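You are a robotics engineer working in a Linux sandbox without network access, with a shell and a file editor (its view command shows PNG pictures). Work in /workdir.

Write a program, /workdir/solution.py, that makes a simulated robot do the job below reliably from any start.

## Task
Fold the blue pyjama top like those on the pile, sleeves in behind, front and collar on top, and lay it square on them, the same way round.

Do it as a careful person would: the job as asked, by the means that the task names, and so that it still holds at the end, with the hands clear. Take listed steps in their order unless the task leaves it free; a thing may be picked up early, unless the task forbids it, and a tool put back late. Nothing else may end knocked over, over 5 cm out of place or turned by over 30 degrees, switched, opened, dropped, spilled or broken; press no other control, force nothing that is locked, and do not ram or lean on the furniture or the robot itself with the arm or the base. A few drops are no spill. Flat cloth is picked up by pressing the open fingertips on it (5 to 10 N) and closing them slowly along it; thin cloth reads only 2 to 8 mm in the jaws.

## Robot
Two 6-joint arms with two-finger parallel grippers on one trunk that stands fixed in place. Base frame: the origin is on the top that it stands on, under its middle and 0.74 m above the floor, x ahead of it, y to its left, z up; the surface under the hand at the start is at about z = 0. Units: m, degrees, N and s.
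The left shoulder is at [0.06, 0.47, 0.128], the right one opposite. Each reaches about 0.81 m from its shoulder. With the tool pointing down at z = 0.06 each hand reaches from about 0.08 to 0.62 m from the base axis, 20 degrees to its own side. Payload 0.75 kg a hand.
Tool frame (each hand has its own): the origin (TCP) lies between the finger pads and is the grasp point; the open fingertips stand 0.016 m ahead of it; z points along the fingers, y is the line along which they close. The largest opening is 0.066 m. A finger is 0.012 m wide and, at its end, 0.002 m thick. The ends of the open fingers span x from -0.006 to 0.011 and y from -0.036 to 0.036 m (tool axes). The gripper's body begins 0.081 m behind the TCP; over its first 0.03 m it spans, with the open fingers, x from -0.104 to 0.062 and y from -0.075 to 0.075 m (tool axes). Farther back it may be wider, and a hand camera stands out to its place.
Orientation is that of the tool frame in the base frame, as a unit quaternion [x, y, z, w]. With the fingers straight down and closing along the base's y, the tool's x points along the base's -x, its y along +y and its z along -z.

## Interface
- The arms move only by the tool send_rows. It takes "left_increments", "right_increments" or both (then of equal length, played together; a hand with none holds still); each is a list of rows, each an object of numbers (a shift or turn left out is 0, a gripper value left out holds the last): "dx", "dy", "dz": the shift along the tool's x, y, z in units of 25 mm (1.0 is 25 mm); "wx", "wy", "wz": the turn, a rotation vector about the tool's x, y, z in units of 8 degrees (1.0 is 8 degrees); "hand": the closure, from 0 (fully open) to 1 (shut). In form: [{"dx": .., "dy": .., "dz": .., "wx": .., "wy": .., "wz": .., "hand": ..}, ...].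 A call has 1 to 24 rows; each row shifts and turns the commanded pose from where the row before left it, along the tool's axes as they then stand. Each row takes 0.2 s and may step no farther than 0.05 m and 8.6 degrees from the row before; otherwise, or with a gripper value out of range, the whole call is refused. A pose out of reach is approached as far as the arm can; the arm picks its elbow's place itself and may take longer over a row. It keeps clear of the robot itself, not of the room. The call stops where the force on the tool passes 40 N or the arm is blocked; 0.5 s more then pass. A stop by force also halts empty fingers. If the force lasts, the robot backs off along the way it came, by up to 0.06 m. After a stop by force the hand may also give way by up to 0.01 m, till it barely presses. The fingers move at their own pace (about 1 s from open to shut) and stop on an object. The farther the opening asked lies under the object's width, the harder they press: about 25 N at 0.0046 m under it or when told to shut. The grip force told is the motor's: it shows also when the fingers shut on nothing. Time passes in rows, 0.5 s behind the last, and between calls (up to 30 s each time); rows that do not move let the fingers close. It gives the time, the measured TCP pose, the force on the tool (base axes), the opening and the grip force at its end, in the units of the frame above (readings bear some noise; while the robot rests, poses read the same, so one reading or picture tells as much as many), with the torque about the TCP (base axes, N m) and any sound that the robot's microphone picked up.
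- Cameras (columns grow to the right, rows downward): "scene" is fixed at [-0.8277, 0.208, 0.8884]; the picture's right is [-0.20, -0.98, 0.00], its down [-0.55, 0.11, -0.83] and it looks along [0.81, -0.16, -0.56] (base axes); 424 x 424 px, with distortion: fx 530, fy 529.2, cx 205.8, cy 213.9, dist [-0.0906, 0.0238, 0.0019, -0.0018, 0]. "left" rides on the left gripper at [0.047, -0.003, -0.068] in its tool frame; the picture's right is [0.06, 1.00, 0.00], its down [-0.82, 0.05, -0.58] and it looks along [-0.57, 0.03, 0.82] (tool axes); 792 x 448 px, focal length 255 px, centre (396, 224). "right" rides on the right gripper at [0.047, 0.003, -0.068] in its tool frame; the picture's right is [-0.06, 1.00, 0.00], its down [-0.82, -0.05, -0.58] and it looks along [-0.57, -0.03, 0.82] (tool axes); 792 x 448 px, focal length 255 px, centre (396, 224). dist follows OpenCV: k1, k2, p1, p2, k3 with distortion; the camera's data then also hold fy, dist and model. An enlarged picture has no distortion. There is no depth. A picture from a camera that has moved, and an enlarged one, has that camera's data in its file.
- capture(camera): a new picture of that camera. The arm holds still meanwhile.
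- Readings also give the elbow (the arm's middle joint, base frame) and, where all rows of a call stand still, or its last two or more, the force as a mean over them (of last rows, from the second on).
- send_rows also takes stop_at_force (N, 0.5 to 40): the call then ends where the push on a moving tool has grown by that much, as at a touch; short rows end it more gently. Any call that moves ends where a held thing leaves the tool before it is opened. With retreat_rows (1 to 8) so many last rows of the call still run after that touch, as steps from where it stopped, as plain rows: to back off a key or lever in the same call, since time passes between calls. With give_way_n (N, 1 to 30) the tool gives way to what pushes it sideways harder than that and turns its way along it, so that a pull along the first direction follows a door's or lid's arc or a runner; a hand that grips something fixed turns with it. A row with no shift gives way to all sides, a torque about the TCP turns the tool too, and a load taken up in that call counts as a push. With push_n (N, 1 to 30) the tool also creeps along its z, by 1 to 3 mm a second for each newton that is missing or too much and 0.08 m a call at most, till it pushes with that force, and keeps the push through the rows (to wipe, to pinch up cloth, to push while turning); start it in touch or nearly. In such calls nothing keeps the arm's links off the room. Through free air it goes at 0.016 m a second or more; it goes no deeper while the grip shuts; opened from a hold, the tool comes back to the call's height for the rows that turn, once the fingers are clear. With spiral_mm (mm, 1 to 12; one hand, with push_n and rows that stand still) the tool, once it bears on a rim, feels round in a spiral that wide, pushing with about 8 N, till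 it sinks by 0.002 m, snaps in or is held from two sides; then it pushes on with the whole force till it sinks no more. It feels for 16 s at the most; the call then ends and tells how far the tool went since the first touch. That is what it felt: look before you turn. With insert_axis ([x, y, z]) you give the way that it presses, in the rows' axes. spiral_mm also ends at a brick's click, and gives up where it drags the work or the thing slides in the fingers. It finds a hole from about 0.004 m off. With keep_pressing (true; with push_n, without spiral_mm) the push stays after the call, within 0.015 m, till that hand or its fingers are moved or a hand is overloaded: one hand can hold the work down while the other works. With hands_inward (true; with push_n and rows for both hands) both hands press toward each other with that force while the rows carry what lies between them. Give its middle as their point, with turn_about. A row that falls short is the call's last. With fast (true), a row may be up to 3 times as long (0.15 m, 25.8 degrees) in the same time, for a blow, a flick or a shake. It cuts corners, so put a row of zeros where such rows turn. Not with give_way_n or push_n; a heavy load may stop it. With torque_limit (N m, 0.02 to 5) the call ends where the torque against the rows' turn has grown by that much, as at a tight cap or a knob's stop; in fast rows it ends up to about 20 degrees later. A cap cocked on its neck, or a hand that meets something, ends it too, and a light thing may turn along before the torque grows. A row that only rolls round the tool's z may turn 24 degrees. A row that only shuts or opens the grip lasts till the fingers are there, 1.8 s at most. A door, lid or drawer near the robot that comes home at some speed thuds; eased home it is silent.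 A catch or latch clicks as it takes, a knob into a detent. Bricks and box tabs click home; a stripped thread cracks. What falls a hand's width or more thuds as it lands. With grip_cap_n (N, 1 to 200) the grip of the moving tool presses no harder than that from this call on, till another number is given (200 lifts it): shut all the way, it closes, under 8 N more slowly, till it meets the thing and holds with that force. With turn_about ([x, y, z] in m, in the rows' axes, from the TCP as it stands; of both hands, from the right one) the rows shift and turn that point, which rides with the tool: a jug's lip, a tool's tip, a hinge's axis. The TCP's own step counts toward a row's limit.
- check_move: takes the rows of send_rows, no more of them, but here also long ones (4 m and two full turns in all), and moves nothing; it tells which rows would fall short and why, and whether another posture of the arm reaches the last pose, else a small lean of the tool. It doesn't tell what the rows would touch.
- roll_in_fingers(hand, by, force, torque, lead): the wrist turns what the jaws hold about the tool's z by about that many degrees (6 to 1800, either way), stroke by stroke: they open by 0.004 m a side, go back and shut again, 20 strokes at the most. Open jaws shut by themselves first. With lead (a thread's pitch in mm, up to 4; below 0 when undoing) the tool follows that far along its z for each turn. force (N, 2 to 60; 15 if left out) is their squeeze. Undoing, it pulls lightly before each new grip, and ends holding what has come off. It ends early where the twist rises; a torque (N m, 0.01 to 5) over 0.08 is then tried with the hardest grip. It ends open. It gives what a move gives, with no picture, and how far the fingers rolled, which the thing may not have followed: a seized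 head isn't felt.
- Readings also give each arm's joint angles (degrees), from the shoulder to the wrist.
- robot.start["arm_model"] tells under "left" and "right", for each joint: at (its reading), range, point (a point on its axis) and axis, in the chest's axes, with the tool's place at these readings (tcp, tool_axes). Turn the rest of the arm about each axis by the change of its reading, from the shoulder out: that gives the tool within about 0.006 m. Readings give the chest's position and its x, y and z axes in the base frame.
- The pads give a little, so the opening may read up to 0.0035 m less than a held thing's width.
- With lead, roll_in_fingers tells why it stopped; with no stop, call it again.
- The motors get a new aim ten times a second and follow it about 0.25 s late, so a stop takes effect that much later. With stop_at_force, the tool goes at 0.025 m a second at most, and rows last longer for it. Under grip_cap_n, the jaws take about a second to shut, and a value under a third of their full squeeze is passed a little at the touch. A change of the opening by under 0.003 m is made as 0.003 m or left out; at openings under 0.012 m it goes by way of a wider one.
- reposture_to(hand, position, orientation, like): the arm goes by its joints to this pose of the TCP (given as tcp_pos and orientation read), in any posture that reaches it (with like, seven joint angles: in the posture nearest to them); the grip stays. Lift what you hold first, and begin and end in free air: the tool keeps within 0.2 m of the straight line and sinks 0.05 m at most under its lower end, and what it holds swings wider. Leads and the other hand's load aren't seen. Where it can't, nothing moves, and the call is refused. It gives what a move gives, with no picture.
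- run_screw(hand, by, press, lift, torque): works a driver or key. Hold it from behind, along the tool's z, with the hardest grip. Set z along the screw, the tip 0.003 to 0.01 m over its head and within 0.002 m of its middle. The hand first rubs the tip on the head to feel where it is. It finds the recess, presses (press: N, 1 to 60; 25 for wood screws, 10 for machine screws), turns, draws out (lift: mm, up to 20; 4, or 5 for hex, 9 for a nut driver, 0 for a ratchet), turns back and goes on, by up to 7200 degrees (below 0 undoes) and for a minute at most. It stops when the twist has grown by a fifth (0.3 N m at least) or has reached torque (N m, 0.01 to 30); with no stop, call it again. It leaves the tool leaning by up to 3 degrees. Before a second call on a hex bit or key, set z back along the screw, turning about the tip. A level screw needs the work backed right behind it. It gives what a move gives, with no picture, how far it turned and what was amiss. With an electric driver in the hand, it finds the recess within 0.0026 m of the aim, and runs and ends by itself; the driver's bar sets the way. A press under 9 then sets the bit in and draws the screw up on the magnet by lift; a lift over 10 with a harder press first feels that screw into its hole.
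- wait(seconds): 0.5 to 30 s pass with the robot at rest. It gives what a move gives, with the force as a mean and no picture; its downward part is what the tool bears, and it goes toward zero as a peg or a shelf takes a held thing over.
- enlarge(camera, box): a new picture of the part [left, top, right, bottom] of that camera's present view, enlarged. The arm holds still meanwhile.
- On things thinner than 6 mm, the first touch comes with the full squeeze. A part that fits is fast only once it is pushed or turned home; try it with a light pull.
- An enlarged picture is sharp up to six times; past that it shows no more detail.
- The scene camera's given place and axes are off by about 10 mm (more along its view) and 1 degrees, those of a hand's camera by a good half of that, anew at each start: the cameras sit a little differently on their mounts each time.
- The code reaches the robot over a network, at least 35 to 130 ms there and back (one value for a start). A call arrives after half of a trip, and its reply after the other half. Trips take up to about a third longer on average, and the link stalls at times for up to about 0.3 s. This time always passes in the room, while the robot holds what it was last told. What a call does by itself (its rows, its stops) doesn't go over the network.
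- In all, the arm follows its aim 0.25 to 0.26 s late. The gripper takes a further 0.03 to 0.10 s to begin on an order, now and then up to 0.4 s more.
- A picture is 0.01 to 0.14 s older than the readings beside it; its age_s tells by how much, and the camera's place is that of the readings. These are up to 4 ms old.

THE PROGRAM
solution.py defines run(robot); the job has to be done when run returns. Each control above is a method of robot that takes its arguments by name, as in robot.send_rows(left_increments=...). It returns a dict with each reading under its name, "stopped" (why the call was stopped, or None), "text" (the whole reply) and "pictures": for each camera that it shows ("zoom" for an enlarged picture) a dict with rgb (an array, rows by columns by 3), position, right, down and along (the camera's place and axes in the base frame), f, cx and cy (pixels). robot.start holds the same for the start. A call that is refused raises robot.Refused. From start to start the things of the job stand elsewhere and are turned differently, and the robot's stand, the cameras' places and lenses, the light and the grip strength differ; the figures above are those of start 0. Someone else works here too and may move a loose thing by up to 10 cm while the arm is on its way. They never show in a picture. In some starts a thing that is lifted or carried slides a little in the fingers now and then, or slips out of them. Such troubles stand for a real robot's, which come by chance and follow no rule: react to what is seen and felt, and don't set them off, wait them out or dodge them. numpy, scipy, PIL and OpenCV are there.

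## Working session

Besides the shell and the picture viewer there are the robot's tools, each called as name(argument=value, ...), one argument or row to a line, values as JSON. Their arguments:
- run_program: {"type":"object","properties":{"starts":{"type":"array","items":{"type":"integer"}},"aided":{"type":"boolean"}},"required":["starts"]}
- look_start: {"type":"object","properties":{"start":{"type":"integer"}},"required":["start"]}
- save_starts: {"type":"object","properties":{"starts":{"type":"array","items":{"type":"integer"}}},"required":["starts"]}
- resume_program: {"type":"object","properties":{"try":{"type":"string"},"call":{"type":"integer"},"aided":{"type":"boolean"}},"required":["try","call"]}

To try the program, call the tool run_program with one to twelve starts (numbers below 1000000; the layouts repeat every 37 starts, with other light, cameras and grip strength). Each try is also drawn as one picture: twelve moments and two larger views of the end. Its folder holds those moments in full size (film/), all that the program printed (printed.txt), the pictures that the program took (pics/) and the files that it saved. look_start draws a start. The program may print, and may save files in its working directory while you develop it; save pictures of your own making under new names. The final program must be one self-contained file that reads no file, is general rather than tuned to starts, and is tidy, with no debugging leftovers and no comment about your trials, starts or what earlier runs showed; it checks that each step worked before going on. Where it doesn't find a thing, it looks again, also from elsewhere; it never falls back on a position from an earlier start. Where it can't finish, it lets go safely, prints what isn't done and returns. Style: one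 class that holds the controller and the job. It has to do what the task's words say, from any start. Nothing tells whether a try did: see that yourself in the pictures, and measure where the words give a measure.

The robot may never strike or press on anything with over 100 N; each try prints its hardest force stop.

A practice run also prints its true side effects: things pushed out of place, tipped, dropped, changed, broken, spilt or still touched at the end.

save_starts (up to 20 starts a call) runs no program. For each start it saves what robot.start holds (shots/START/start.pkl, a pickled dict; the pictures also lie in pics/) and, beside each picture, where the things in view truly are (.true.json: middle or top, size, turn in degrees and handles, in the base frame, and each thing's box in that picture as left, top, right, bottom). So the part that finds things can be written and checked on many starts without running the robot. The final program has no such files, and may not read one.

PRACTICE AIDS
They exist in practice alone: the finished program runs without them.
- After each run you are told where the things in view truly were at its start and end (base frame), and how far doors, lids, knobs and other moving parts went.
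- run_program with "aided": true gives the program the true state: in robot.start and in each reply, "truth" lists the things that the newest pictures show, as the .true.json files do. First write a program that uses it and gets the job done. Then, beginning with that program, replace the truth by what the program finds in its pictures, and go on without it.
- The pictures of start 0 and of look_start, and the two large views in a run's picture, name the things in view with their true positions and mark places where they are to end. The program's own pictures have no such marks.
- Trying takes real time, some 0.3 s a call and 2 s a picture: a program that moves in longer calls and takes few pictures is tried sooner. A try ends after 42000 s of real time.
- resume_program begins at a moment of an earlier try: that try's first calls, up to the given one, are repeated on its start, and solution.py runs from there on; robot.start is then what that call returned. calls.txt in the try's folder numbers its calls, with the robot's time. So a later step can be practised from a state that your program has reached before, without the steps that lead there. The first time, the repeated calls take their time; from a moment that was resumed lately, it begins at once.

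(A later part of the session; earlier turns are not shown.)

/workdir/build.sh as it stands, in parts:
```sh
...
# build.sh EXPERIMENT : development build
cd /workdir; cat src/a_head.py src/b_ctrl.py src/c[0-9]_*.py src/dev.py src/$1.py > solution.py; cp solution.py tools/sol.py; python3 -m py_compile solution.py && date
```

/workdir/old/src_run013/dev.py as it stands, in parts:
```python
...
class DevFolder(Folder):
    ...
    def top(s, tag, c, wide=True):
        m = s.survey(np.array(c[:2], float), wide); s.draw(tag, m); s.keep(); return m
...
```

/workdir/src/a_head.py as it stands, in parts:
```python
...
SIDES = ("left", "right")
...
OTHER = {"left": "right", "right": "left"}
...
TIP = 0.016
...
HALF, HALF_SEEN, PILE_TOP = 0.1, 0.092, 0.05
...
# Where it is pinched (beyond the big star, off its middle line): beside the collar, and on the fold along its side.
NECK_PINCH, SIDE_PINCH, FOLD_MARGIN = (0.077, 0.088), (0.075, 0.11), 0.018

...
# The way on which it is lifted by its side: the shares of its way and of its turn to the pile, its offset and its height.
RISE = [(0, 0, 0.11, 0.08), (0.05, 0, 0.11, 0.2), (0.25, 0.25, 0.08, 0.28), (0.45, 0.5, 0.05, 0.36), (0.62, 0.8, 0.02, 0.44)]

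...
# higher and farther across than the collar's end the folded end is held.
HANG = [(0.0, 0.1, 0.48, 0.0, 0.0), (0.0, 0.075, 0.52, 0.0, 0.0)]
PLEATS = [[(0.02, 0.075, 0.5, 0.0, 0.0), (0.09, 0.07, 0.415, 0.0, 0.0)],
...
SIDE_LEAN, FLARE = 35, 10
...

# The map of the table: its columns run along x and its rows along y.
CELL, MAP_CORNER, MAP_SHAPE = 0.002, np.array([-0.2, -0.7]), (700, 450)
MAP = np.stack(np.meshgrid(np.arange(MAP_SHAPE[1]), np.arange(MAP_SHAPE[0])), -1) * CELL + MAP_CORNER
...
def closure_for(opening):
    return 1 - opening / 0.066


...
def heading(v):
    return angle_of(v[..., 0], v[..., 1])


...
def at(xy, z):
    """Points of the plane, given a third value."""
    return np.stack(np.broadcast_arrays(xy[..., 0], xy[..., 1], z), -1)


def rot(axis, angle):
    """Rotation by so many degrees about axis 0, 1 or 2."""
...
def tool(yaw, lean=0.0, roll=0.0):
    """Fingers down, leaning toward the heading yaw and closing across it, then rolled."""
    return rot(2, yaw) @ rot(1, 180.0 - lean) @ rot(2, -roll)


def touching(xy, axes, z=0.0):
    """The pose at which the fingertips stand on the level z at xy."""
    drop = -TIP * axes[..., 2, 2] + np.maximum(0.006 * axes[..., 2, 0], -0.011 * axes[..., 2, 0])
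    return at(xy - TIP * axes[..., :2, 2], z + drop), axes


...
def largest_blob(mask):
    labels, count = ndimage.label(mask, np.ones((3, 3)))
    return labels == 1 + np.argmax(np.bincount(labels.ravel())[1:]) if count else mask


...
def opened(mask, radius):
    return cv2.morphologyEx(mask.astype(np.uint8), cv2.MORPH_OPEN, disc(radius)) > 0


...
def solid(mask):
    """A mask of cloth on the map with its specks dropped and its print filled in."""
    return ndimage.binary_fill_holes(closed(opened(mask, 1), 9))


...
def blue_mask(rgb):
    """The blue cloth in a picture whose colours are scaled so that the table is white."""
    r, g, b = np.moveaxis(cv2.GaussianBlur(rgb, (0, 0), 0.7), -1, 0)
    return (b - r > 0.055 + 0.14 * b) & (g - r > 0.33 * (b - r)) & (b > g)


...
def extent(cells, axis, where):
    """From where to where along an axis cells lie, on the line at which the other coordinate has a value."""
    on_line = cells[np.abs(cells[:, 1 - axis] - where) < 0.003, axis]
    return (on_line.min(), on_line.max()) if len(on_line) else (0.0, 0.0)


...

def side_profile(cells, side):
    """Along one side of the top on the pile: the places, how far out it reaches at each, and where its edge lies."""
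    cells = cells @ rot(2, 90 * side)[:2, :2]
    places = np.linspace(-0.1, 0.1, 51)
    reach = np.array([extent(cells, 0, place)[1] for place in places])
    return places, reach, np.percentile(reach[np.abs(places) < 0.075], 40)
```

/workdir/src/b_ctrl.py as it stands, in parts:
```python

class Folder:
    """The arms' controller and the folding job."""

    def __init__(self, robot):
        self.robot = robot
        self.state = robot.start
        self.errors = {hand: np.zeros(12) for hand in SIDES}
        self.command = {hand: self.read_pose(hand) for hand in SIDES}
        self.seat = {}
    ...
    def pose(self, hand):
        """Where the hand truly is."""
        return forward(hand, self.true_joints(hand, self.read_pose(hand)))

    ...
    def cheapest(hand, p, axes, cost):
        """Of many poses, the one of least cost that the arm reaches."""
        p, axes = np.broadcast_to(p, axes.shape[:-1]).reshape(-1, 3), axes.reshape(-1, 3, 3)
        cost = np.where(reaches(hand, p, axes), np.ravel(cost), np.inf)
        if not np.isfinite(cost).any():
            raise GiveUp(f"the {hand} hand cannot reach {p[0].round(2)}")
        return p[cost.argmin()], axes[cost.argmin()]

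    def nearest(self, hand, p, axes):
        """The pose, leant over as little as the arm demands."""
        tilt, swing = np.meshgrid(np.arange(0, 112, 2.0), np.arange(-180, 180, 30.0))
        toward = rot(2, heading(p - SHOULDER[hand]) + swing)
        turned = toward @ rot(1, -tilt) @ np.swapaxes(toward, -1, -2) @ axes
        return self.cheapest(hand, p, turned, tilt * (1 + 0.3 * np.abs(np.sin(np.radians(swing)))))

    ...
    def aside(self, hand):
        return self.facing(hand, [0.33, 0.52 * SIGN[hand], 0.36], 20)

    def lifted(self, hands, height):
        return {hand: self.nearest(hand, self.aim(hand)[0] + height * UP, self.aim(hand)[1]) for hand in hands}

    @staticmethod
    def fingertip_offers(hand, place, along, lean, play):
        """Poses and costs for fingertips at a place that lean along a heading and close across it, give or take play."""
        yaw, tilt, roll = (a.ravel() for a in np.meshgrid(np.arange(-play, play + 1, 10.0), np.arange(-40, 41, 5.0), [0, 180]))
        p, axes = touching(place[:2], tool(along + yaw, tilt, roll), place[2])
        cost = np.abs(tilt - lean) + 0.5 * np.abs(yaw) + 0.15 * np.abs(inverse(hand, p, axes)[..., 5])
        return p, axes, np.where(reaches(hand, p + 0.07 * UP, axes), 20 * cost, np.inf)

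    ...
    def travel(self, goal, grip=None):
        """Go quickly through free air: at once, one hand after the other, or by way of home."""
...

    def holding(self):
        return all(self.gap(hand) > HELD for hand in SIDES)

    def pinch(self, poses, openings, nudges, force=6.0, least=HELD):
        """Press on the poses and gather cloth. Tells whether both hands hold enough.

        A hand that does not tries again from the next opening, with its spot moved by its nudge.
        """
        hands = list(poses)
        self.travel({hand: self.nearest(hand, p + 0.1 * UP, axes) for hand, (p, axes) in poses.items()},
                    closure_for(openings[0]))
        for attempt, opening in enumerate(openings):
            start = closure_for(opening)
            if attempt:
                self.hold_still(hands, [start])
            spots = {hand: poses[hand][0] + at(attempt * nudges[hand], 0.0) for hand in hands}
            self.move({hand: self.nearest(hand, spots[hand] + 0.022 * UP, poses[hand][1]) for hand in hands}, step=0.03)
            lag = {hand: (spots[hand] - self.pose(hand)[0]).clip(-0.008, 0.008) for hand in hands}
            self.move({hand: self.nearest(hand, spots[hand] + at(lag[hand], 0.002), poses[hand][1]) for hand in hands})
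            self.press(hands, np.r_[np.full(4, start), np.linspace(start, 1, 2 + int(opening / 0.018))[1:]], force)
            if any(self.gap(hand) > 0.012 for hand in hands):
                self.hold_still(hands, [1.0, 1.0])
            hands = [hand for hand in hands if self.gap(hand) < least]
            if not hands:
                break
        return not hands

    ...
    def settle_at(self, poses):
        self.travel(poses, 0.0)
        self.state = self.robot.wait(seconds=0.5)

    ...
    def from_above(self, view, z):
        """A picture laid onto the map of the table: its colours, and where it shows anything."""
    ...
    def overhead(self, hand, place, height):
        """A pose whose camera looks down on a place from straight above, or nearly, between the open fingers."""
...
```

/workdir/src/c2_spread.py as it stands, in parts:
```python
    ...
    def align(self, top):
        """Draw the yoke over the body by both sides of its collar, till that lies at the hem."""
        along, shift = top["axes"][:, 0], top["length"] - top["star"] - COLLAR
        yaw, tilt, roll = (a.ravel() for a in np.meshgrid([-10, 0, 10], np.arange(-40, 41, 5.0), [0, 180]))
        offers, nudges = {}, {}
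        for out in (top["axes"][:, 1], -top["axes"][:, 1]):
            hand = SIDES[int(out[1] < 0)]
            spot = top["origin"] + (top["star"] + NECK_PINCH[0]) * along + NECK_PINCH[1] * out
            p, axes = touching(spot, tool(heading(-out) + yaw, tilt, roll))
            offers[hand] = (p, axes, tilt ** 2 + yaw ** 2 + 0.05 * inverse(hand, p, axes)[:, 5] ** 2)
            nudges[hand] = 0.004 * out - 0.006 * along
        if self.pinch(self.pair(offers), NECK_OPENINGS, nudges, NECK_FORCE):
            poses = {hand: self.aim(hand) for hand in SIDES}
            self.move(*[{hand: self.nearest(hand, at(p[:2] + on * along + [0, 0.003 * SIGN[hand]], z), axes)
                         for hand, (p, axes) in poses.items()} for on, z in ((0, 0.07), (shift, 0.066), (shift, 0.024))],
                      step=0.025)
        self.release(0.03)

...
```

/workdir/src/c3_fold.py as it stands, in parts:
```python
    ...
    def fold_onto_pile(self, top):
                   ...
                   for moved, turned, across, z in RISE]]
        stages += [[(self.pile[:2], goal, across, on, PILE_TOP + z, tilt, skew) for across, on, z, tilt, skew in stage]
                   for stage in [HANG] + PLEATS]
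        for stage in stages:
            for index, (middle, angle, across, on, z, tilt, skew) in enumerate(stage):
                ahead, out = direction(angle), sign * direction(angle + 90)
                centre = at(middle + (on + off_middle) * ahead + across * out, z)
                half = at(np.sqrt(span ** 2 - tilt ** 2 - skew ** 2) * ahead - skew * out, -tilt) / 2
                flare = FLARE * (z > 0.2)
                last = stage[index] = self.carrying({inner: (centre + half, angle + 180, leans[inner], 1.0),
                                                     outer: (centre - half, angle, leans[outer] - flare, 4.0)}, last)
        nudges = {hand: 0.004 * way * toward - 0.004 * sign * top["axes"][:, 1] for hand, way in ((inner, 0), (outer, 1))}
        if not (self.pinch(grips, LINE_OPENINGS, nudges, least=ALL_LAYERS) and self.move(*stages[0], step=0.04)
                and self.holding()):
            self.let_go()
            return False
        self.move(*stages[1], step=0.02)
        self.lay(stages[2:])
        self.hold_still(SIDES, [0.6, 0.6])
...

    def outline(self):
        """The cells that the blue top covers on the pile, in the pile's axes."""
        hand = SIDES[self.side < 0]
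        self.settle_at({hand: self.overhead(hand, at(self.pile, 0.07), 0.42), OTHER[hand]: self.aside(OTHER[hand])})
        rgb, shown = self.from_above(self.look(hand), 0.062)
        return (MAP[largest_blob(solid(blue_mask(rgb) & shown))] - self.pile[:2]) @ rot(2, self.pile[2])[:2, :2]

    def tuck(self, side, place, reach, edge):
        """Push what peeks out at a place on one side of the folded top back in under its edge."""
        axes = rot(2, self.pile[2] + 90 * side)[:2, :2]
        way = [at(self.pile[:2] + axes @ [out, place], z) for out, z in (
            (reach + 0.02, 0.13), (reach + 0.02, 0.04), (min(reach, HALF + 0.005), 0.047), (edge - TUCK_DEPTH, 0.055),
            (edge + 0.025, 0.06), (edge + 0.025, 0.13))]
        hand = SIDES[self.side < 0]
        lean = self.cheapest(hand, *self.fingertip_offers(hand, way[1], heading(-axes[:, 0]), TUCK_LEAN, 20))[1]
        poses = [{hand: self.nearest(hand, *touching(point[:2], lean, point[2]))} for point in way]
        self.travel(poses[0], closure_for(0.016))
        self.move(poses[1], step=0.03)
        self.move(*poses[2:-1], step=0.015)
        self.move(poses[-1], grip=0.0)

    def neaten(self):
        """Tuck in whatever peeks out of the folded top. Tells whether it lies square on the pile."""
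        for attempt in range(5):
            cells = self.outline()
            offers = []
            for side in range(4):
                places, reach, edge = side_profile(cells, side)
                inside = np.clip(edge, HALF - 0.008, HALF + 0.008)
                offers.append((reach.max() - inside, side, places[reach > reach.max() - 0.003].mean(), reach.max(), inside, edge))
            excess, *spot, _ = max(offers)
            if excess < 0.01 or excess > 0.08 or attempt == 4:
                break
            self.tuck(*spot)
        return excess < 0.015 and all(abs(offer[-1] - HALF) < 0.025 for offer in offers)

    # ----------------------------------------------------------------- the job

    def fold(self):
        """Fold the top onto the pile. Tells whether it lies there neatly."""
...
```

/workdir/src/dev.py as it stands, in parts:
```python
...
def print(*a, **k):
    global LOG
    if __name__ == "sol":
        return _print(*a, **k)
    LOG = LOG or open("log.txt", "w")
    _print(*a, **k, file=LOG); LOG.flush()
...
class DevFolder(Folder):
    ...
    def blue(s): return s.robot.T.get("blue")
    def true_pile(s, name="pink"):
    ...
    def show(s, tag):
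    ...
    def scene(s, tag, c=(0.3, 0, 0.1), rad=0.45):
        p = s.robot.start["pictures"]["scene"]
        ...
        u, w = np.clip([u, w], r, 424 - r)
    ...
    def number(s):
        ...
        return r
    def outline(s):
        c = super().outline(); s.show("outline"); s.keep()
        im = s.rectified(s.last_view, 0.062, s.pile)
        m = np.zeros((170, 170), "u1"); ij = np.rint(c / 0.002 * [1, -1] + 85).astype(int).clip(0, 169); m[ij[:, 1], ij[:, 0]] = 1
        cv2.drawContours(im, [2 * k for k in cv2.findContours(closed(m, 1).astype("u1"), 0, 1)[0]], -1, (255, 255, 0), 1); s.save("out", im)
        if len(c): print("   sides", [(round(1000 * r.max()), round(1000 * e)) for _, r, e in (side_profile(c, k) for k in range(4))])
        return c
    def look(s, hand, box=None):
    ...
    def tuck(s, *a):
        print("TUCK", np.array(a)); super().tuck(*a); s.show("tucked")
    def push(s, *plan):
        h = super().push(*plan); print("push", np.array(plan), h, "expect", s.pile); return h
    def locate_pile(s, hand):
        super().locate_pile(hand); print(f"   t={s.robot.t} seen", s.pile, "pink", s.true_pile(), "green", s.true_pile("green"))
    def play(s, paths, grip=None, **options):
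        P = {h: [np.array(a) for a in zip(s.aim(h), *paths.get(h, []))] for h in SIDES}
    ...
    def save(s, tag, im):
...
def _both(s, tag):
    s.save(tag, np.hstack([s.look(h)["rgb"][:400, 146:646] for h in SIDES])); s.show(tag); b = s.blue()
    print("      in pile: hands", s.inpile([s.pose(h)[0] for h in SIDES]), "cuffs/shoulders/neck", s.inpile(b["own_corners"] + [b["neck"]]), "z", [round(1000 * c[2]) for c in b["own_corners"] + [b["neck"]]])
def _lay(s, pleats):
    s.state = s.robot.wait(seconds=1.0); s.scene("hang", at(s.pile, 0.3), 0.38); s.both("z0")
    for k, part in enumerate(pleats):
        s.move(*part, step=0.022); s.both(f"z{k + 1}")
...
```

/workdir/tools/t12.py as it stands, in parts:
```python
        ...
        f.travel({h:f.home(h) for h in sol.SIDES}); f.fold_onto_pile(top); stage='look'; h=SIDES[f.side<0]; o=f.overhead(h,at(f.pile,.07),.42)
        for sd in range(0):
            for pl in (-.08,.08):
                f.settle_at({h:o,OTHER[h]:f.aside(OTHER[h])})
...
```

```bash
cd /workdir && cp -r src src_024 && python3 - <<'E'
import re
a=open('src/a_head.py').read()
a=a.replace("(0.077, 0.088), (0.075, 0.11), 0.018","(0.077, 0.088), (0.075, 0.1), 0.018")
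a=a.replace("RISE = [(0, 0, 0.11, 0.08), (0.05, 0, 0.11, 0.2),","RISE = [(0, 0, 0.1, 0.08), (0.05, 0, 0.1, 0.2),")
i=a.index("HANG = ["); j=a.index("# The map of the table")
a=a[:i]+'''HANG = [(0.0, 0.1, 0.49, 0.0, 0.0), (0.015, 0.06, 0.535, 0.0, 0.0)]
PLEATS = [[(0.025, 0.06, 0.5, 0.0, 0.0), (0.08, 0.06, 0.41, 0.0, 0.0)],
          [(0.03, 0.045, 0.31, 0.0, 0.0), (-0.03, 0.035, 0.26, 0.0, -0.005), (-0.135, 0.02, 0.205, 0.0, -0.015)],
          [(-0.1, 0.014, 0.195, 0.0, -0.012), (-0.022, 0.01, 0.17, 0.0, -0.006)],
          [(0.045, 0.006, 0.11, 0.0, 0.0), (0.078, 0.006, 0.06, 0.0, 0.0), (0.086, 0.006, 0.04, 0.0, 0.0)]]
SIDE_LEAN, SWEEP = 35, 0.015
TUCK_DEPTH, TUCK_LEAN, TUCK_ROLL, TUCK_OPENING, TUCK_LEVEL, PEEK = 0.015, 50, 90, 0.0, 0.057, 0.008

'''+a[j:]
i=a.index("def side_profile"); j=a.index("class Folder")
a=a[:i]+'''def side_profile(cells, side):
    """One side of the top on the pile: where along it it reaches out farthest, how far, and where its edge lies."""
    cells = cells @ rot(2, 90 * side)[:2, :2]
    places = np.linspace(-0.1, 0.1, 51)
    reach = np.array([extent(cells, 0, place)[1] for place in places])
    return np.median(places[reach > reach.max() - 0.003]), reach.max(), np.percentile(reach[np.abs(places) < 0.075], 30)


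'''+a[j:]
open('src/a_head.py','w').write(a)

b=open('src/b_ctrl.py').read()
b=b.replace("def fingertip_offers(hand, place, along, lean, play):","def fingertip_offers(hand, place, along, lean, play, roll=0):")
b=b.replace("""        yaw, tilt, roll = (a.ravel() for a in np.meshgrid(np.arange(-play, play + 1, 10.0), np.arange(-40, 41, 5.0), [0, 180]))
        p, axes = touching(place[:2], tool(along + yaw, tilt, roll), place[2])""","""        yaw, tilt, flip = (a.ravel() for a in np.meshgrid(np.arange(-play, play + 1, 10.0), np.arange(-40, 56, 5.0), [0, 180]))
        p, axes = touching(place[:2], tool(along + yaw, tilt, roll + flip), place[2])""")
b=b.replace('''    def holding(self):''','''    def feel_along(self, hand, way, axes):
        """Lead the fingertips through points one by one, making up for the distance by which the hand trails."""
        lead = np.zeros(3)
        for point in way:
            goal = touching(point[:2], axes, point[2])[0]
            self.move({hand: self.nearest(hand, goal + lead, axes)}, step=0.02)
            lead = (lead + 0.7 * (goal - self.pose(hand)[0])).clip(-0.014, 0.014)

    def holding(self):''')
open('src/b_ctrl.py','w').write(b)

c=open('src/c2_spread.py').read()
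c=c.replace("""for on, z in ((0, 0.07), (shift, 0.066), (shift, 0.024))],
                      step=0.025)""","""
                        for on, z in ((0, 0.07), (shift - 0.01, 0.066), (shift + 0.008, 0.024))], step=0.025)""").replace("poses.items()} \n","poses.items()}\n")
open('src/c2_spread.py','w').write(c)

c=open('src/c3_fold.py').read()
c=c.replace("                flare = FLARE * (z > 0.2)\n","").replace("leans[outer] - flare","leans[outer]")
i=c.index("    def outline"); j=c.index("    # ----------------------------------------------------------------- the job")
c=c[:i]+'''    def outline(self):
        """The cells that the blue top covers on the pile, in the pile's axes."""
        hand = SIDES[self.side < 0]
        self.settle_at({hand: self.overhead(hand, at(self.pile, 0.07), 0.42), OTHER[hand]: self.aside(OTHER[hand])})
        rgb, shown = self.from_above(self.look(hand), 0.062)
        cells = MAP[largest_blob(opened(solid(blue_mask(rgb) & shown), 3))]
        return (cells - self.pile[:2]) @ rot(2, self.pile[2])[:2, :2]

    def tuck(self, side, place, reach, edge):
        """Scoop up what peeks out at a place on one side of the folded top, and push it in just above the pile."""
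        axes, rim, clear = rot(2, self.pile[2] + 90 * side)[:2, :2], HALF + 0.018, max(reach, HALF) + 0.025
        profile = [(clear, 0.13), (clear, 0.038), (rim, 0.038), (rim, TUCK_LEVEL + 0.003)]
        profile += [(out, TUCK_LEVEL) for out in np.linspace(rim, edge - TUCK_DEPTH, 5)[1:]]
        way = [at(self.pile[:2] + axes @ [out, place], z) for out, z in profile + [(clear, TUCK_LEVEL + 0.003)]]
        hand = SIDES[self.side < 0]
        lean = self.cheapest(hand, *self.fingertip_offers(hand, way[1], heading(-axes[:, 0]), TUCK_LEAN, 20, TUCK_ROLL))[1]
        self.travel({hand: self.nearest(hand, *touching(way[0][:2], lean, way[0][2]))}, closure_for(TUCK_OPENING))
        self.feel_along(hand, way[1:], lean)
        self.move(self.lifted([hand], 0.08))

    def neaten(self):
        """Tuck in what peeks out at the ends of the folded top. Tells whether it lies square on the pile."""
        for attempt in range(4):
            cells = self.outline()
            if not len(cells):
                return False
            sides = [side_profile(cells, side) for side in range(4)]
            peek, end = max((sides[end][1] - max(sides[end][2], HALF - 0.008), end) for end in (1, 3))
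            if not PEEK < peek < 0.09 or attempt == 3:
                break
            self.tuck(end, *sides[end][:2], min(sides[end][2], HALF + 0.005))
        return peek < 0.015 and all(abs(edge - HALF) < 0.025 for _, _, edge in sides)

'''+c[j:]
open('src/c3_fold.py','w').write(c)

d=open('src/dev.py').read()
d=d.replace('[(round(1000 * r.max()), round(1000 * e)) for _, r, e in (side_profile(c, k) for k in range(4))]','[tuple(int(round(1000 * v)) for v in side_profile(c, k)) for k in range(4)], "pile", s.true_pile(), "seen", s.pile')
d=d.replace('''    s.save(tag, np.hstack([s.look(h)["rgb"][:400, 146:646] for h in SIDES])); s.show(tag); b = s.blue()''','''    s.scene(tag, at(s.pile, {"z0": 0.3, "z1": 0.2}.get(tag, 0.13)), {"z0": 0.36, "z1": 0.26}.get(tag, 0.2)); b = s.blue()''')
d=d.replace('''s.scene("hang", at(s.pile, 0.3), 0.38); ''','')
d=d.replace('''        print("TUCK", np.array(a)); super().tuck(*a); s.show("tucked")''','''        print("TUCK", np.array(a)); super().tuck(*a); s.show("tucked")
    def feel_along(s, hand, way, axes):
        move = s.move; L = []
        def logged(*a, **k):
            r = move(*a, **k); p, R = s.pose(hand); t = p + TIP * R[:, 2]; L.append((*s.inpile([t])[0], round(1000 * (p[2] - touching(p[:2], R)[0][2])))); return r
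        s.move = logged; super().feel_along(hand, way, axes); del s.move; print("      tips", L, "lean", np.degrees(np.arccos(-axes[2, 2])).round())''')
open('src/dev.py','w').write(d)

t=open('tools/t12.py').read()
t=t.replace("for sd in range(0):","for sd in (1,3):").replace("for pl in (-.08,.08)","for pl in (-.07,.07)")
open('tools/t12.py','w').write(t)
E
cat > src/e18.py <<'E'
V1 = dict(HANG=[(0.0, 0.1, 0.49, 0.0, 0.0), (0.015, 0.05, 0.535, 0.0, 0.0)],
          PLEATS=[[(0.02, 0.05, 0.5, 0.0, 0.0), (0.05, 0.05, 0.42, 0.0, 0.0)],
          [(0.02, 0.04, 0.31, -0.006, 0.0), (-0.05, 0.025, 0.26, -0.012, -0.01), (-0.135, 0.01, 0.205, -0.012, -0.03)],
          [(-0.1, 0.01, 0.195, -0.01, -0.024), (-0.022, 0.008, 0.17, -0.005, -0.012)], PLEATS[3]])
V2 = dict(PLEATS=[[(0.02, 0.06, 0.5, 0.0, 0.0), (0.07, 0.06, 0.41, 0.0, 0.0)],
          [(-0.03, 0.055, 0.29, 0.0, -0.005), (-0.132, 0.04, 0.205, 0.0, -0.015)],
          [(-0.1, 0.04, 0.185, 0.0, -0.012), (-0.035, 0.035, 0.15, 0.0, -0.006)], [(0.035, 0.015, 0.105, 0.0, 0.0)] + PLEATS[3][1:]])
VARS = [dict(), V1, V2]
PRONGS = dict(TUCK_DEPTH=0.008, TUCK_LEAN=25, TUCK_ROLL=0, TUCK_OPENING=0.025, TUCK_LEVEL=0.056)
STARTS = [226, 223, 227, 231, 255, 263, 232, 225, 238, 269, 240, 246]
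PLAN = {n: {**VARS[k % 3], **(PRONGS if k % 2 else {})} for k, n in enumerate(STARTS)}
def experiment(f):
    V = PLAN.get(f.number(), {}); globals().update(V); print(V); f.tag = "heap"
    n = []; tuck = DevFolder.tuck
    DevFolder.tuck = lambda s, *a: (n.append(1), tuck(s, *a))
    print("NEAT", f.fold())
    if n: f.finish()
E
./build.sh e18; sed -n '/def align/,/self.release/p' src/c2_spread.py | tail -7; for n in 269 240 246; do echo $((n%37)); done; for v in 0 1 2; do VAR=$v SEED=$v python3 tools/t12.py 0 3 10 1 4 5 33 2>&1 | cut -c1-250; done
```

```text
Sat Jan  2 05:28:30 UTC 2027
            nudges[hand] = 0.004 * out - 0.006 * along
        if self.pinch(self.pair(offers), NECK_OPENINGS, nudges, NECK_FORCE):
            poses = {hand: self.aim(hand) for hand in SIDES}
            self.move(*[{hand: self.nearest(hand, at(p[:2] + on * along + [0, 0.003 * SIGN[hand]], z), axes)
                         for hand, (p, axes) in poses.items()} for on, z in ((0, 0.07), (shift, 0.066), (shift, 0.024))],
                      step=0.025)
        self.release(0.03)
10
18
24
0 -1 ok [ 0.265 -0.214 -9.181] t 94 cpu 4 [] []
3 -1 ok [ 0.264 -0.196  0.872] t 92 cpu 4 [] []
10 -1 ok [ 0.274 -0.224  4.593] t 94 cpu 4 [] []
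1 1 ok [  0.252   0.202 170.566] t 96 cpu 4 [] []
4 1 ok [  0.265   0.2   189.944] t 93 cpu 4 [] []
5 1 ok [  0.258   0.201 172.702] t 93 cpu 4 [] []
33 1 ok [  0.241   0.221 188.681] t 94 cpu 4 [] []
0 -1 ok [ 0.26  -0.187 -7.117] t 92 cpu 4 [] []
3 -1 ok [ 0.273 -0.209  0.992] t 94 cpu 4 [] []
10 -1 ok [ 0.253 -0.193 -3.936] t 94 cpu 4 [] []
1 1 ok [  0.248   0.195 185.007] t 96 cpu 4 [] []
4 1 ok [  0.278   0.214 180.825] t 93 cpu 4 [] []
5 1 ok [  0.251   0.19  182.47 ] t 93 cpu 4 [] []
33 1 ok [  0.224   0.206 179.187] t 93 cpu 4 [] []
0 -1 ok [ 0.25  -0.213  6.285] t 94 cpu 4 [] []
3 -1 ok [ 0.248 -0.223 -4.501] t 93 cpu 4 [] []
10 -1 ok [ 0.257 -0.198 -1.544] t 92 cpu 5 [] []
1 1 ok [  0.256   0.192 176.919] t 95 cpu 5 [] []
4 1 ok [  0.253   0.222 179.418] t 93 cpu 5 [] []
5 1 ok [  0.238   0.22  183.596] t 94 cpu 4 [] []
33 1 ok [  0.243   0.209 187.242] t 93 cpu 4 [] []Traceback (most recent call last):
  File "<stdin>", line 15, in <module>
ValueError: substring not found
```

```bash
cd /workdir && diff -rq src src_024; python3 - <<'E'
import re
a=open('src/a_head.py').read()
a=a.replace("(0.077, 0.088), (0.075, 0.11), 0.018","(0.077, 0.088), (0.075, 0.1), 0.018")
a=a.replace("RISE = [(0, 0, 0.11, 0.08), (0.05, 0, 0.11, 0.2),","RISE = [(0, 0, 0.1, 0.08), (0.05, 0, 0.1, 0.2),")
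i=a.index("HANG = ["); j=a.index("# The map of the table")
a=a[:i]+'''HANG = [(0.0, 0.1, 0.49, 0.0, 0.0), (0.015, 0.06, 0.535, 0.0, 0.0)]
PLEATS = [[(0.025, 0.06, 0.5, 0.0, 0.0), (0.08, 0.06, 0.41, 0.0, 0.0)],
          [(0.03, 0.045, 0.31, 0.0, 0.0), (-0.03, 0.035, 0.26, 0.0, -0.005), (-0.135, 0.02, 0.205, 0.0, -0.015)],
          [(-0.1, 0.014, 0.195, 0.0, -0.012), (-0.022, 0.01, 0.17, 0.0, -0.006)],
          [(0.045, 0.006, 0.11, 0.0, 0.0), (0.078, 0.006, 0.06, 0.0, 0.0), (0.086, 0.006, 0.04, 0.0, 0.0)]]
SIDE_LEAN, SWEEP = 35, 0.015
TUCK_DEPTH, TUCK_LEAN, TUCK_ROLL, TUCK_OPENING, TUCK_LEVEL, PEEK = 0.015, 50, 90, 0.0, 0.057, 0.008

'''+a[j:]
i=a.index("def side_profile")
a=a[:i]+'''def side_profile(cells, side):
    """One side of the top on the pile: where along it it reaches out farthest, how far, and where its edge lies."""
    cells = cells @ rot(2, 90 * side)[:2, :2]
    places = np.linspace(-0.1, 0.1, 51)
    reach = np.array([extent(cells, 0, place)[1] for place in places])
    return np.median(places[reach > reach.max() - 0.003]), reach.max(), np.percentile(reach[np.abs(places) < 0.075], 30)
'''
open('src/a_head.py','w').write(a)

b=open('src/b_ctrl.py').read()
b=b.replace("def fingertip_offers(hand, place, along, lean, play):","def fingertip_offers(hand, place, along, lean, play, roll=0):")
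b=b.replace("""        yaw, tilt, roll = (a.ravel() for a in np.meshgrid(np.arange(-play, play + 1, 10.0), np.arange(-40, 41, 5.0), [0, 180]))
        p, axes = touching(place[:2], tool(along + yaw, tilt, roll), place[2])""","""        yaw, tilt, flip = (a.ravel() for a in np.meshgrid(np.arange(-play, play + 1, 10.0), np.arange(-40, 56, 5.0), [0, 180]))
        p, axes = touching(place[:2], tool(along + yaw, tilt, roll + flip), place[2])""")
b=b.replace('''    def holding(self):''','''    def feel_along(self, hand, way, axes):
        """Lead the fingertips through points one by one, making up for the distance by which the hand trails."""
        lead = np.zeros(3)
        for point in way:
            goal = touching(point[:2], axes, point[2])[0]
            self.move({hand: self.nearest(hand, goal + lead, axes)}, step=0.02)
            lead = (lead + 0.7 * (goal - self.pose(hand)[0])).clip(-0.014, 0.014)

    def holding(self):''')
open('src/b_ctrl.py','w').write(b)

c=open('src/c2_spread.py').read()
old=""" for on, z in ((0, 0.07), (shift, 0.066), (shift, 0.024))],
                      step=0.025)"""
assert old in c
c=c.replace(old,"""
                        for on, z in ((0, 0.07), (shift - 0.01, 0.066), (shift + 0.008, 0.024))], step=0.025)""")
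open('src/c2_spread.py','w').write(c)

c=open('src/c3_fold.py').read()
c=c.replace("                flare = FLARE * (z > 0.2)\n","").replace("leans[outer] - flare","leans[outer]")
i=c.index("    def outline"); j=c.index("    # ----------------------------------------------------------------- the job")
c=c[:i]+'''    def outline(self):
        """The cells that the blue top covers on the pile, in the pile's axes."""
        hand = SIDES[self.side < 0]
        self.settle_at({hand: self.overhead(hand, at(self.pile, 0.07), 0.42), OTHER[hand]: self.aside(OTHER[hand])})
        rgb, shown = self.from_above(self.look(hand), 0.062)
        cells = MAP[largest_blob(opened(solid(blue_mask(rgb) & shown), 3))]
        return (cells - self.pile[:2]) @ rot(2, self.pile[2])[:2, :2]

    def tuck(self, side, place, reach, edge):
        """Scoop up what peeks out at a place on one side of the folded top, and push it in just above the pile."""
        axes, rim, clear = rot(2, self.pile[2] + 90 * side)[:2, :2], HALF + 0.018, max(reach, HALF) + 0.025
        profile = [(clear, 0.13), (clear, 0.038), (rim, 0.038), (rim, TUCK_LEVEL + 0.003)]
        profile += [(out, TUCK_LEVEL) for out in np.linspace(rim, edge - TUCK_DEPTH, 5)[1:]]
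        way = [at(self.pile[:2] + axes @ [out, place], z) for out, z in profile + [(clear, TUCK_LEVEL + 0.003)]]
        hand = SIDES[self.side < 0]
        lean = self.cheapest(hand, *self.fingertip_offers(hand, way[1], heading(-axes[:, 0]), TUCK_LEAN, 20, TUCK_ROLL))[1]
        self.travel({hand: self.nearest(hand, *touching(way[0][:2], lean, way[0][2]))}, closure_for(TUCK_OPENING))
        self.feel_along(hand, way[1:], lean)
        self.move(self.lifted([hand], 0.08))

    def neaten(self):
        """Tuck in what peeks out at the ends of the folded top. Tells whether it lies square on the pile."""
        for attempt in range(4):
            cells = self.outline()
            if not len(cells):
                return False
            sides = [side_profile(cells, side) for side in range(4)]
            peek, end = max((sides[end][1] - max(sides[end][2], HALF - 0.008), end) for end in (1, 3))
            if not PEEK < peek < 0.09 or attempt == 3:
                break
            self.tuck(end, *sides[end][:2], min(sides[end][2], HALF + 0.005))
        return peek < 0.015 and all(abs(edge - HALF) < 0.025 for _, _, edge in sides)

'''+c[j:]
open('src/c3_fold.py','w').write(c)

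d=open('src/dev.py').read()
d=d.replace('[(round(1000 * r.max()), round(1000 * e)) for _, r, e in (side_profile(c, k) for k in range(4))]','[tuple(int(round(1000 * v)) for v in side_profile(c, k)) for k in range(4)], "pile", s.true_pile(), "seen", s.pile')
d=d.replace('''    s.save(tag, np.hstack([s.look(h)["rgb"][:400, 146:646] for h in SIDES])); s.show(tag); b = s.blue()''','''    s.scene(tag, at(s.pile, {"z0": 0.3, "z1": 0.2}.get(tag, 0.13)), {"z0": 0.36, "z1": 0.26}.get(tag, 0.2)); b = s.blue()''')
d=d.replace('''s.scene("hang", at(s.pile, 0.3), 0.38); ''','')
d=d.replace('''        print("TUCK", np.array(a)); super().tuck(*a); s.show("tucked")''','''        print("TUCK", np.array(a)); super().tuck(*a); s.show("tucked")
    def feel_along(s, hand, way, axes):
        move = s.move; L = []
        def logged(*a, **k):
            r = move(*a, **k); p, R = s.pose(hand); t = p + TIP * R[:, 2]; L.append((*s.inpile([t])[0], round(1000 * (p[2] - touching(p[:2], R)[0][2])))); return r
        s.move = logged; super().feel_along(hand, way, axes); del s.move; print("      tips", L, "lean", np.degrees(np.arccos(-axes[2, 2])).round())''')
open('src/dev.py','w').write(d)

t=open('tools/t12.py').read()
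t=t.replace("for sd in range(0):","for sd in (1,3):").replace("for pl in (-.08,.08)","for pl in (-.07,.07)")
open('tools/t12.py','w').write(t)
E
./build.sh e18; head -5 src/b_ctrl.py; for v in 0 1 2; do VAR=$v SEED=$v python3 tools/t12.py 0 3 10 1 4 5 33 2>&1 | cut -c1-250; done; V=1 python3 tools/t12.py 0 1 | grep -E "tips|TUCK|carry" | cut -c1-200
```

```text
Only in src: e18.py
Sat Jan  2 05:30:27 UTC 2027


class Folder:
    """The arms' controller and the folding job."""

0 -1 ok [ 0.265 -0.214 -9.181] t 147 cpu 5 [] []
3 -1 ok [ 0.264 -0.196  0.872] t 145 cpu 5 [] []
10 -1 ok [ 0.274 -0.224  4.593] t 148 cpu 6 [] []
1 1 ok [  0.252   0.202 170.566] t 149 cpu 5 [] []
4 1 ok [  0.265   0.2   189.944] t 147 cpu 6 [] []
5 1 ok [  0.258   0.201 172.702] t 147 cpu 6 [] []
33 1 ok [  0.241   0.221 188.681] t 136 cpu 5 ['!! tuck 3 0.07'] []
0 -1 ok [ 0.26  -0.187 -7.117] t 146 cpu 6 [] []
3 -1 ok [ 0.273 -0.209  0.992] t 147 cpu 6 [] []
10 -1 ok [ 0.253 -0.193 -3.936] t 147 cpu 6 [] []
1 1 ok [  0.248   0.195 185.007] t 150 cpu 5 [] []
4 1 ok [  0.278   0.214 180.825] t 146 cpu 5 [] []
5 1 ok [  0.251   0.19  182.47 ] t 147 cpu 5 [] []
33 1 ok [  0.224   0.206 179.187] t 148 cpu 6 [] []
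0 -1 ok [ 0.25  -0.213  6.285] t 148 cpu 5 [] []
3 -1 ok [ 0.248 -0.223 -4.501] t 149 cpu 5 [] []
10 -1 ok [ 0.257 -0.198 -1.544] t 147 cpu 4 [] []
1 1 ok [  0.256   0.192 176.919] t 150 cpu 5 [] []
4 1 ok [  0.253   0.222 179.418] t 147 cpu 6 [] []
5 1 ok [  0.238   0.22  183.596] t 148 cpu 5 [] []
33 1 ok [  0.243   0.209 187.242] t 148 cpu 5 [] []
      carry l [0.445 0.076 0.08 ] lean  10/ 10 cant   5 q [  42.   47.   43.   11.   93. -134.] r [0.3   0.065 0.08 ] lean  35/ 35 cant   0 q [ 77.  42.  60. -35.  71.  82.]
      carry l [0.439 0.058 0.2  ] lean   5/ 10 cant  20 q [  41.   36.   43.   18.   90. -134.] r [0.294 0.047 0.2  ] lean  35/ 35 cant   0 q [ 77.  35.  49. -33.  85.  72.]
      carry l [0.436 0.034 0.28 ] lean   0/ 10 cant  30 q [  46.   28.   44.   10.   80. -110.] r [ 0.303 -0.025  0.28 ] lean  35/ 35 cant  -0 q [ 71.  12.  70. -26.  74.  49.]
      carry l [0.403 0.017 0.36 ] lean  10/ 10 cant  40 q [ 50.  21.  43.   8.  75. -89.] r [ 0.298 -0.083  0.36 ] lean  35/ 35 cant   0 q [ 63.  -0.  70. -12.  77.  19.]
      carry l [ 0.346 -0.001  0.44 ] lean  25/ 10 cant  50 q [ 61.  13.  46.  -6.  67. -64.] r [ 0.29  -0.134  0.44 ] lean  35/ 35 cant  -0 q [ 51.  -2.  54.   9.  93. -13.]
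      carry l [ 0.281 -0.025  0.54 ] lean  40/ 10 cant  70 q [ 76.  12.  41. -30.  59. -52.] r [ 0.263 -0.169  0.54 ] lean  45/ 35 cant -25 q [ 53.  -7.  44.   5.  93. -38.]
      carry l [ 0.291 -0.067  0.585] lean  44/ 10 cant  96 q [ 75.  16.  39. -41.  37. -59.] r [ 0.273 -0.211  0.585] lean  45/ 35 cant -45 q [ 54. -12.  43.  -6.  88. -51.]
      carry l [ 0.301 -0.068  0.55 ] lean  35/ 10 cant  90 q [ 78.  18.  40. -54.  46. -46.] r [ 0.283 -0.212  0.55 ] lean  40/ 35 cant -35 q [ 50. -10.  44.  -1.  94. -47.]
      carry l [ 0.355 -0.075  0.46 ] lean  35/ 10 cant  70 q [ 70.  21.  43. -33.  49. -47.] r [ 0.337 -0.219  0.46 ] lean  35/ 35 cant -15 q [ 32.  -6.  56.  18.  96. -48.]
      carry l [ 0.304 -0.084  0.36 ] lean  30/ 10 cant  45 q [ 73.  23.  46. -24.  64. -35.] r [ 0.286 -0.227  0.36 ] lean  35/ 35 cant  -5 q [ 33. -21.  91.  23.  83. -49.]
      carry l [ 0.245 -0.086  0.31 ] lean  25/ 10 cant  30 q [ 77.  26.  43. -17.  76. -27.] r [ 0.222 -0.23   0.31 ] lean  35/ 35 cant  -0 q [ 40. -31. 108.  24.  76. -44.]
      carry l [ 0.144 -0.089  0.255] lean  20/ 10 cant  15 q [ 85.  28.  46. -10.  83. -16.] r [ 0.111 -0.23   0.255] lean  35/ 35 cant  -0 q [ 73. -45. 127.   6.  64. -11.]
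      carry l [ 0.177 -0.099  0.245] lean  25/ 10 cant   5 q [ 77.  30.  45.   4.  79. -21.] r [ 0.147 -0.241  0.245] lean  35/ 35 cant  -0 q [ 57. -44. 128.  16.  65. -29.]
      carry l [ 0.251 -0.112  0.22 ] lean  25/ 10 cant  15 q [ 73.  34.  44.  -2.  73. -28.] r [ 0.227 -0.255  0.22 ] lean  35/ 35 cant  -0 q [ 32. -34. 128.  29.  65. -58.]
      carry l [ 0.314 -0.124  0.16 ] lean  25/ 10 cant  20 q [ 68.  40.  47.  -4.  62. -33.] r [ 0.296 -0.268  0.16 ] lean  35/ 35 cant  -0 q [ 21. -20. 130.  37.  58. -78.]
      carry l [ 0.346 -0.128  0.11 ] lean  25/ 10 cant  20 q [ 65.  45.  47.  -3.  56. -36.] r [ 0.328 -0.272  0.11 ] lean  35/ 35 cant  -0 q [ 17. -10. 131.  42.  51. -90.]
      carry l [ 0.354 -0.129  0.09 ] lean  25/ 10 cant  20 q [ 64.  47.  48.  -2.  54. -36.] r [ 0.336 -0.273  0.09 ] lean  35/ 35 cant  -0 q [ 17.  -6. 131.  44.  49. -94.]
TUCK [ 1.    -0.07   0.125  0.1  ]
      tips [(-240, 149, 47), (-210, 151, 41), (-211, 151, 61), (-203, 152, 57), (-194, 152, 57), (-186, 152, 57), (-178, 153, 57), (-243, 150, 60)] lean 15.0
TUCK [1.    0.07  0.125 0.1  ]
      tips [(-233, 9, 47), (-203, 11, 41), (-204, 11, 61), (-196, 12, 57), (-187, 12, 57), (-179, 13, 57), (-171, 13, 57), (-236, 10, 60)] lean 25.0
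TUCK [ 3.    -0.07   0.125  0.1  ]
      tips [(67, 25, 47), (33, 23, 41), (32, 23, 61), (24, 23, 57), (15, 22, 57), (7, 22, 57), (-1, 22, 57), (64, 25, 60)] lean 25.0
TUCK [3.    0.07  0.125 0.1  ]
      tips [(60, 164, 47), (26, 163, 41), (25, 163, 61), (17, 163, 57), (8, 162, 57), (0, 162, 57), (-8, 161, 57), (57, 165, 60)] lean 50.0
      carry l [ 0.379 -0.06   0.08 ] lean -20/-20 cant   5 q [  64.   49.   43.  -15.   75. -118.] r [ 0.234 -0.048  0.08 ] lean  45/ 43 cant  -0 q [ 86.  24.  96. -49.  70. 113.]
      carry l [ 0.378 -0.042  0.2  ] lean -20/-20 cant  15 q [  61.   36.   44.   -9.   77. -121.] r [ 0.233 -0.03   0.2  ] lean  45/ 43 cant  -0 q [ 87.  19.  79. -45.  85.  97.]
      carry l [0.336 0.038 0.28 ] lean -20/-20 cant  10 q [ 65.  26.  45. -19.  97. -98.] r [ 0.199 -0.009  0.28 ] lean  45/ 43 cant  -0 q [ 90.  10.  77. -43.  79.  74.]
      carry l [0.307 0.099 0.36 ] lean -20/-20 cant  20 q [ 68.  15.  47. -27. 105. -75.] r [0.201 0.    0.36 ] lean  45/ 43 cant  -0 q [ 85.   4.  69. -30.  72.  42.]
      carry l [0.286 0.151 0.44 ] lean -15/-20 cant  40 q [ 75.   7.  47. -45. 110. -49.] r [0.24  0.013 0.44 ] lean  50/ 43 cant   0 q [68.  8. 51.  3. 72. -3.]
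      carry l [0.273 0.183 0.54 ] lean  -2/-20 cant  66 q [ 85.   3.  45. -71. 105. -47.] r [0.276 0.038 0.54 ] lean  80/ 43 cant  -0 q [ 54.  13.  42.  45.  57. -36.]
      carry l [0.258 0.223 0.585] lean -10/-20 cant  75 q [ 90.   3.  42. -87. 108. -46.] r [0.26  0.078 0.585] lean  85/ 43 cant -175 q [ 59.  18.  36.  51.  42. -34.]
      carry l [0.248 0.223 0.55 ] lean -15/-20 cant  70 q [ 90.   3.  47. -85. 115. -42.] r [0.25  0.078 0.55 ] lean  85/ 43 cant  -5 q [ 61.  17.  39.  42.  49. -38.]
      carry l [0.193 0.222 0.46 ] lean  -3/-20 cant  56 q [ 99. -11.  73. -64. 116. -28.] r [0.195 0.077 0.46 ] lean  60/ 43 cant -10 q [ 72.  14.  44.  13.  63. -24.]
      carry l [0.242 0.238 0.36 ] lean -15/-20 cant  25 q [ 71.  -7.  75. -31. 116. -27.] r [0.245 0.093 0.36 ] lean  50/ 43 cant  -5 q [ 66.  20.  50.  17.  63. -28.]
      carry l [0.305 0.249 0.31 ] lean -20/-20 cant  10 q [ 54.   2.  73. -21. 115. -40.] r [0.302 0.104 0.31 ] lean  50/ 43 cant   0 q [ 59.  27.  48.  27.  62. -35.]
      carry l [0.415 0.265 0.255] lean -20/-20 cant   5 q [ 39.  16.  64. -19. 108. -54.] r [0.402 0.121 0.255] lean  55/ 43 cant -10 q [ 52.  39.  42.  33.  53. -53.]
      carry l [0.378 0.271 0.245] lean -20/-20 cant  -0 q [ 40.  12.  72. -16. 109. -52.] r [0.368 0.126 0.245] lean  50/ 43 cant -10 q [ 57.  36.  46.  25.  53. -46.]
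      carry l [0.297 0.274 0.22 ] lean -20/-20 cant  -0 q [ 48.  -0.  93. -13. 103. -42.] r [0.293 0.129 0.22 ] lean  45/ 43 cant  -5 q [ 64.  30.  58.  20.  51. -36.]
      carry l [0.227 0.277 0.16 ] lean -20/-20 cant  -0 q [ 58.  -7. 112. -10.  92. -30.] r [0.229 0.132 0.16 ] lean  45/ 43 cant  -0 q [ 69.  28.  74.  25.  38. -36.]
      carry l [0.194 0.276 0.11 ] lean -20/-20 cant  -0 q [ 63.  -6. 122.  -9.  83. -24.] r [0.196 0.131 0.11 ] lean  45/ 43 cant  -0 q [ 73.  28.  83.  27.  28. -38.]
      carry l [0.186 0.276 0.09 ] lean -20/-20 cant  -0 q [ 64.  -5. 125.  -8.  79. -22.] r [0.188 0.131 0.09 ] lean  45/ 43 cant  -0 q [ 74.  29.  85.  30.  25. -39.]
TUCK [ 1.    -0.07   0.125  0.1  ]
      tips [(-232, 4, 46), (-204, 15, 40), (-204, 15, 61), (-197, 18, 57), (-189, 21, 57), (-182, 24, 57), (-174, 27, 57), (-234, 2, 60)] lean 30.0
TUCK [1.    0.07  0.125 0.1  ]
      tips [(-179, -126, 46), (-151, -115, 40), (-152, -115, 61), (-144, -112, 57), (-137, -109, 57), (-129, -106, 57), (-122, -103, 57), (-182, -127, 60)] lean 20.0
TUCK [ 3.    -0.07   0.125  0.1  ]
      tips [(99, -13, 46), (67, -27, 40), (67, -27, 61), (59, -30, 57), (51, -33, 57), (44, -36, 57), (36, -39, 57), (96, -15, 60)] lean 50.0
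TUCK [3.    0.07  0.125 0.1  ]
      tips [(46, 116, 46), (15, 104, 40), (14, 103, 61), (7, 100, 57), (-1, 97, 57), (-9, 94, 57), (-16, 90, 57), (44, 115, 60)] lean 35.0
```

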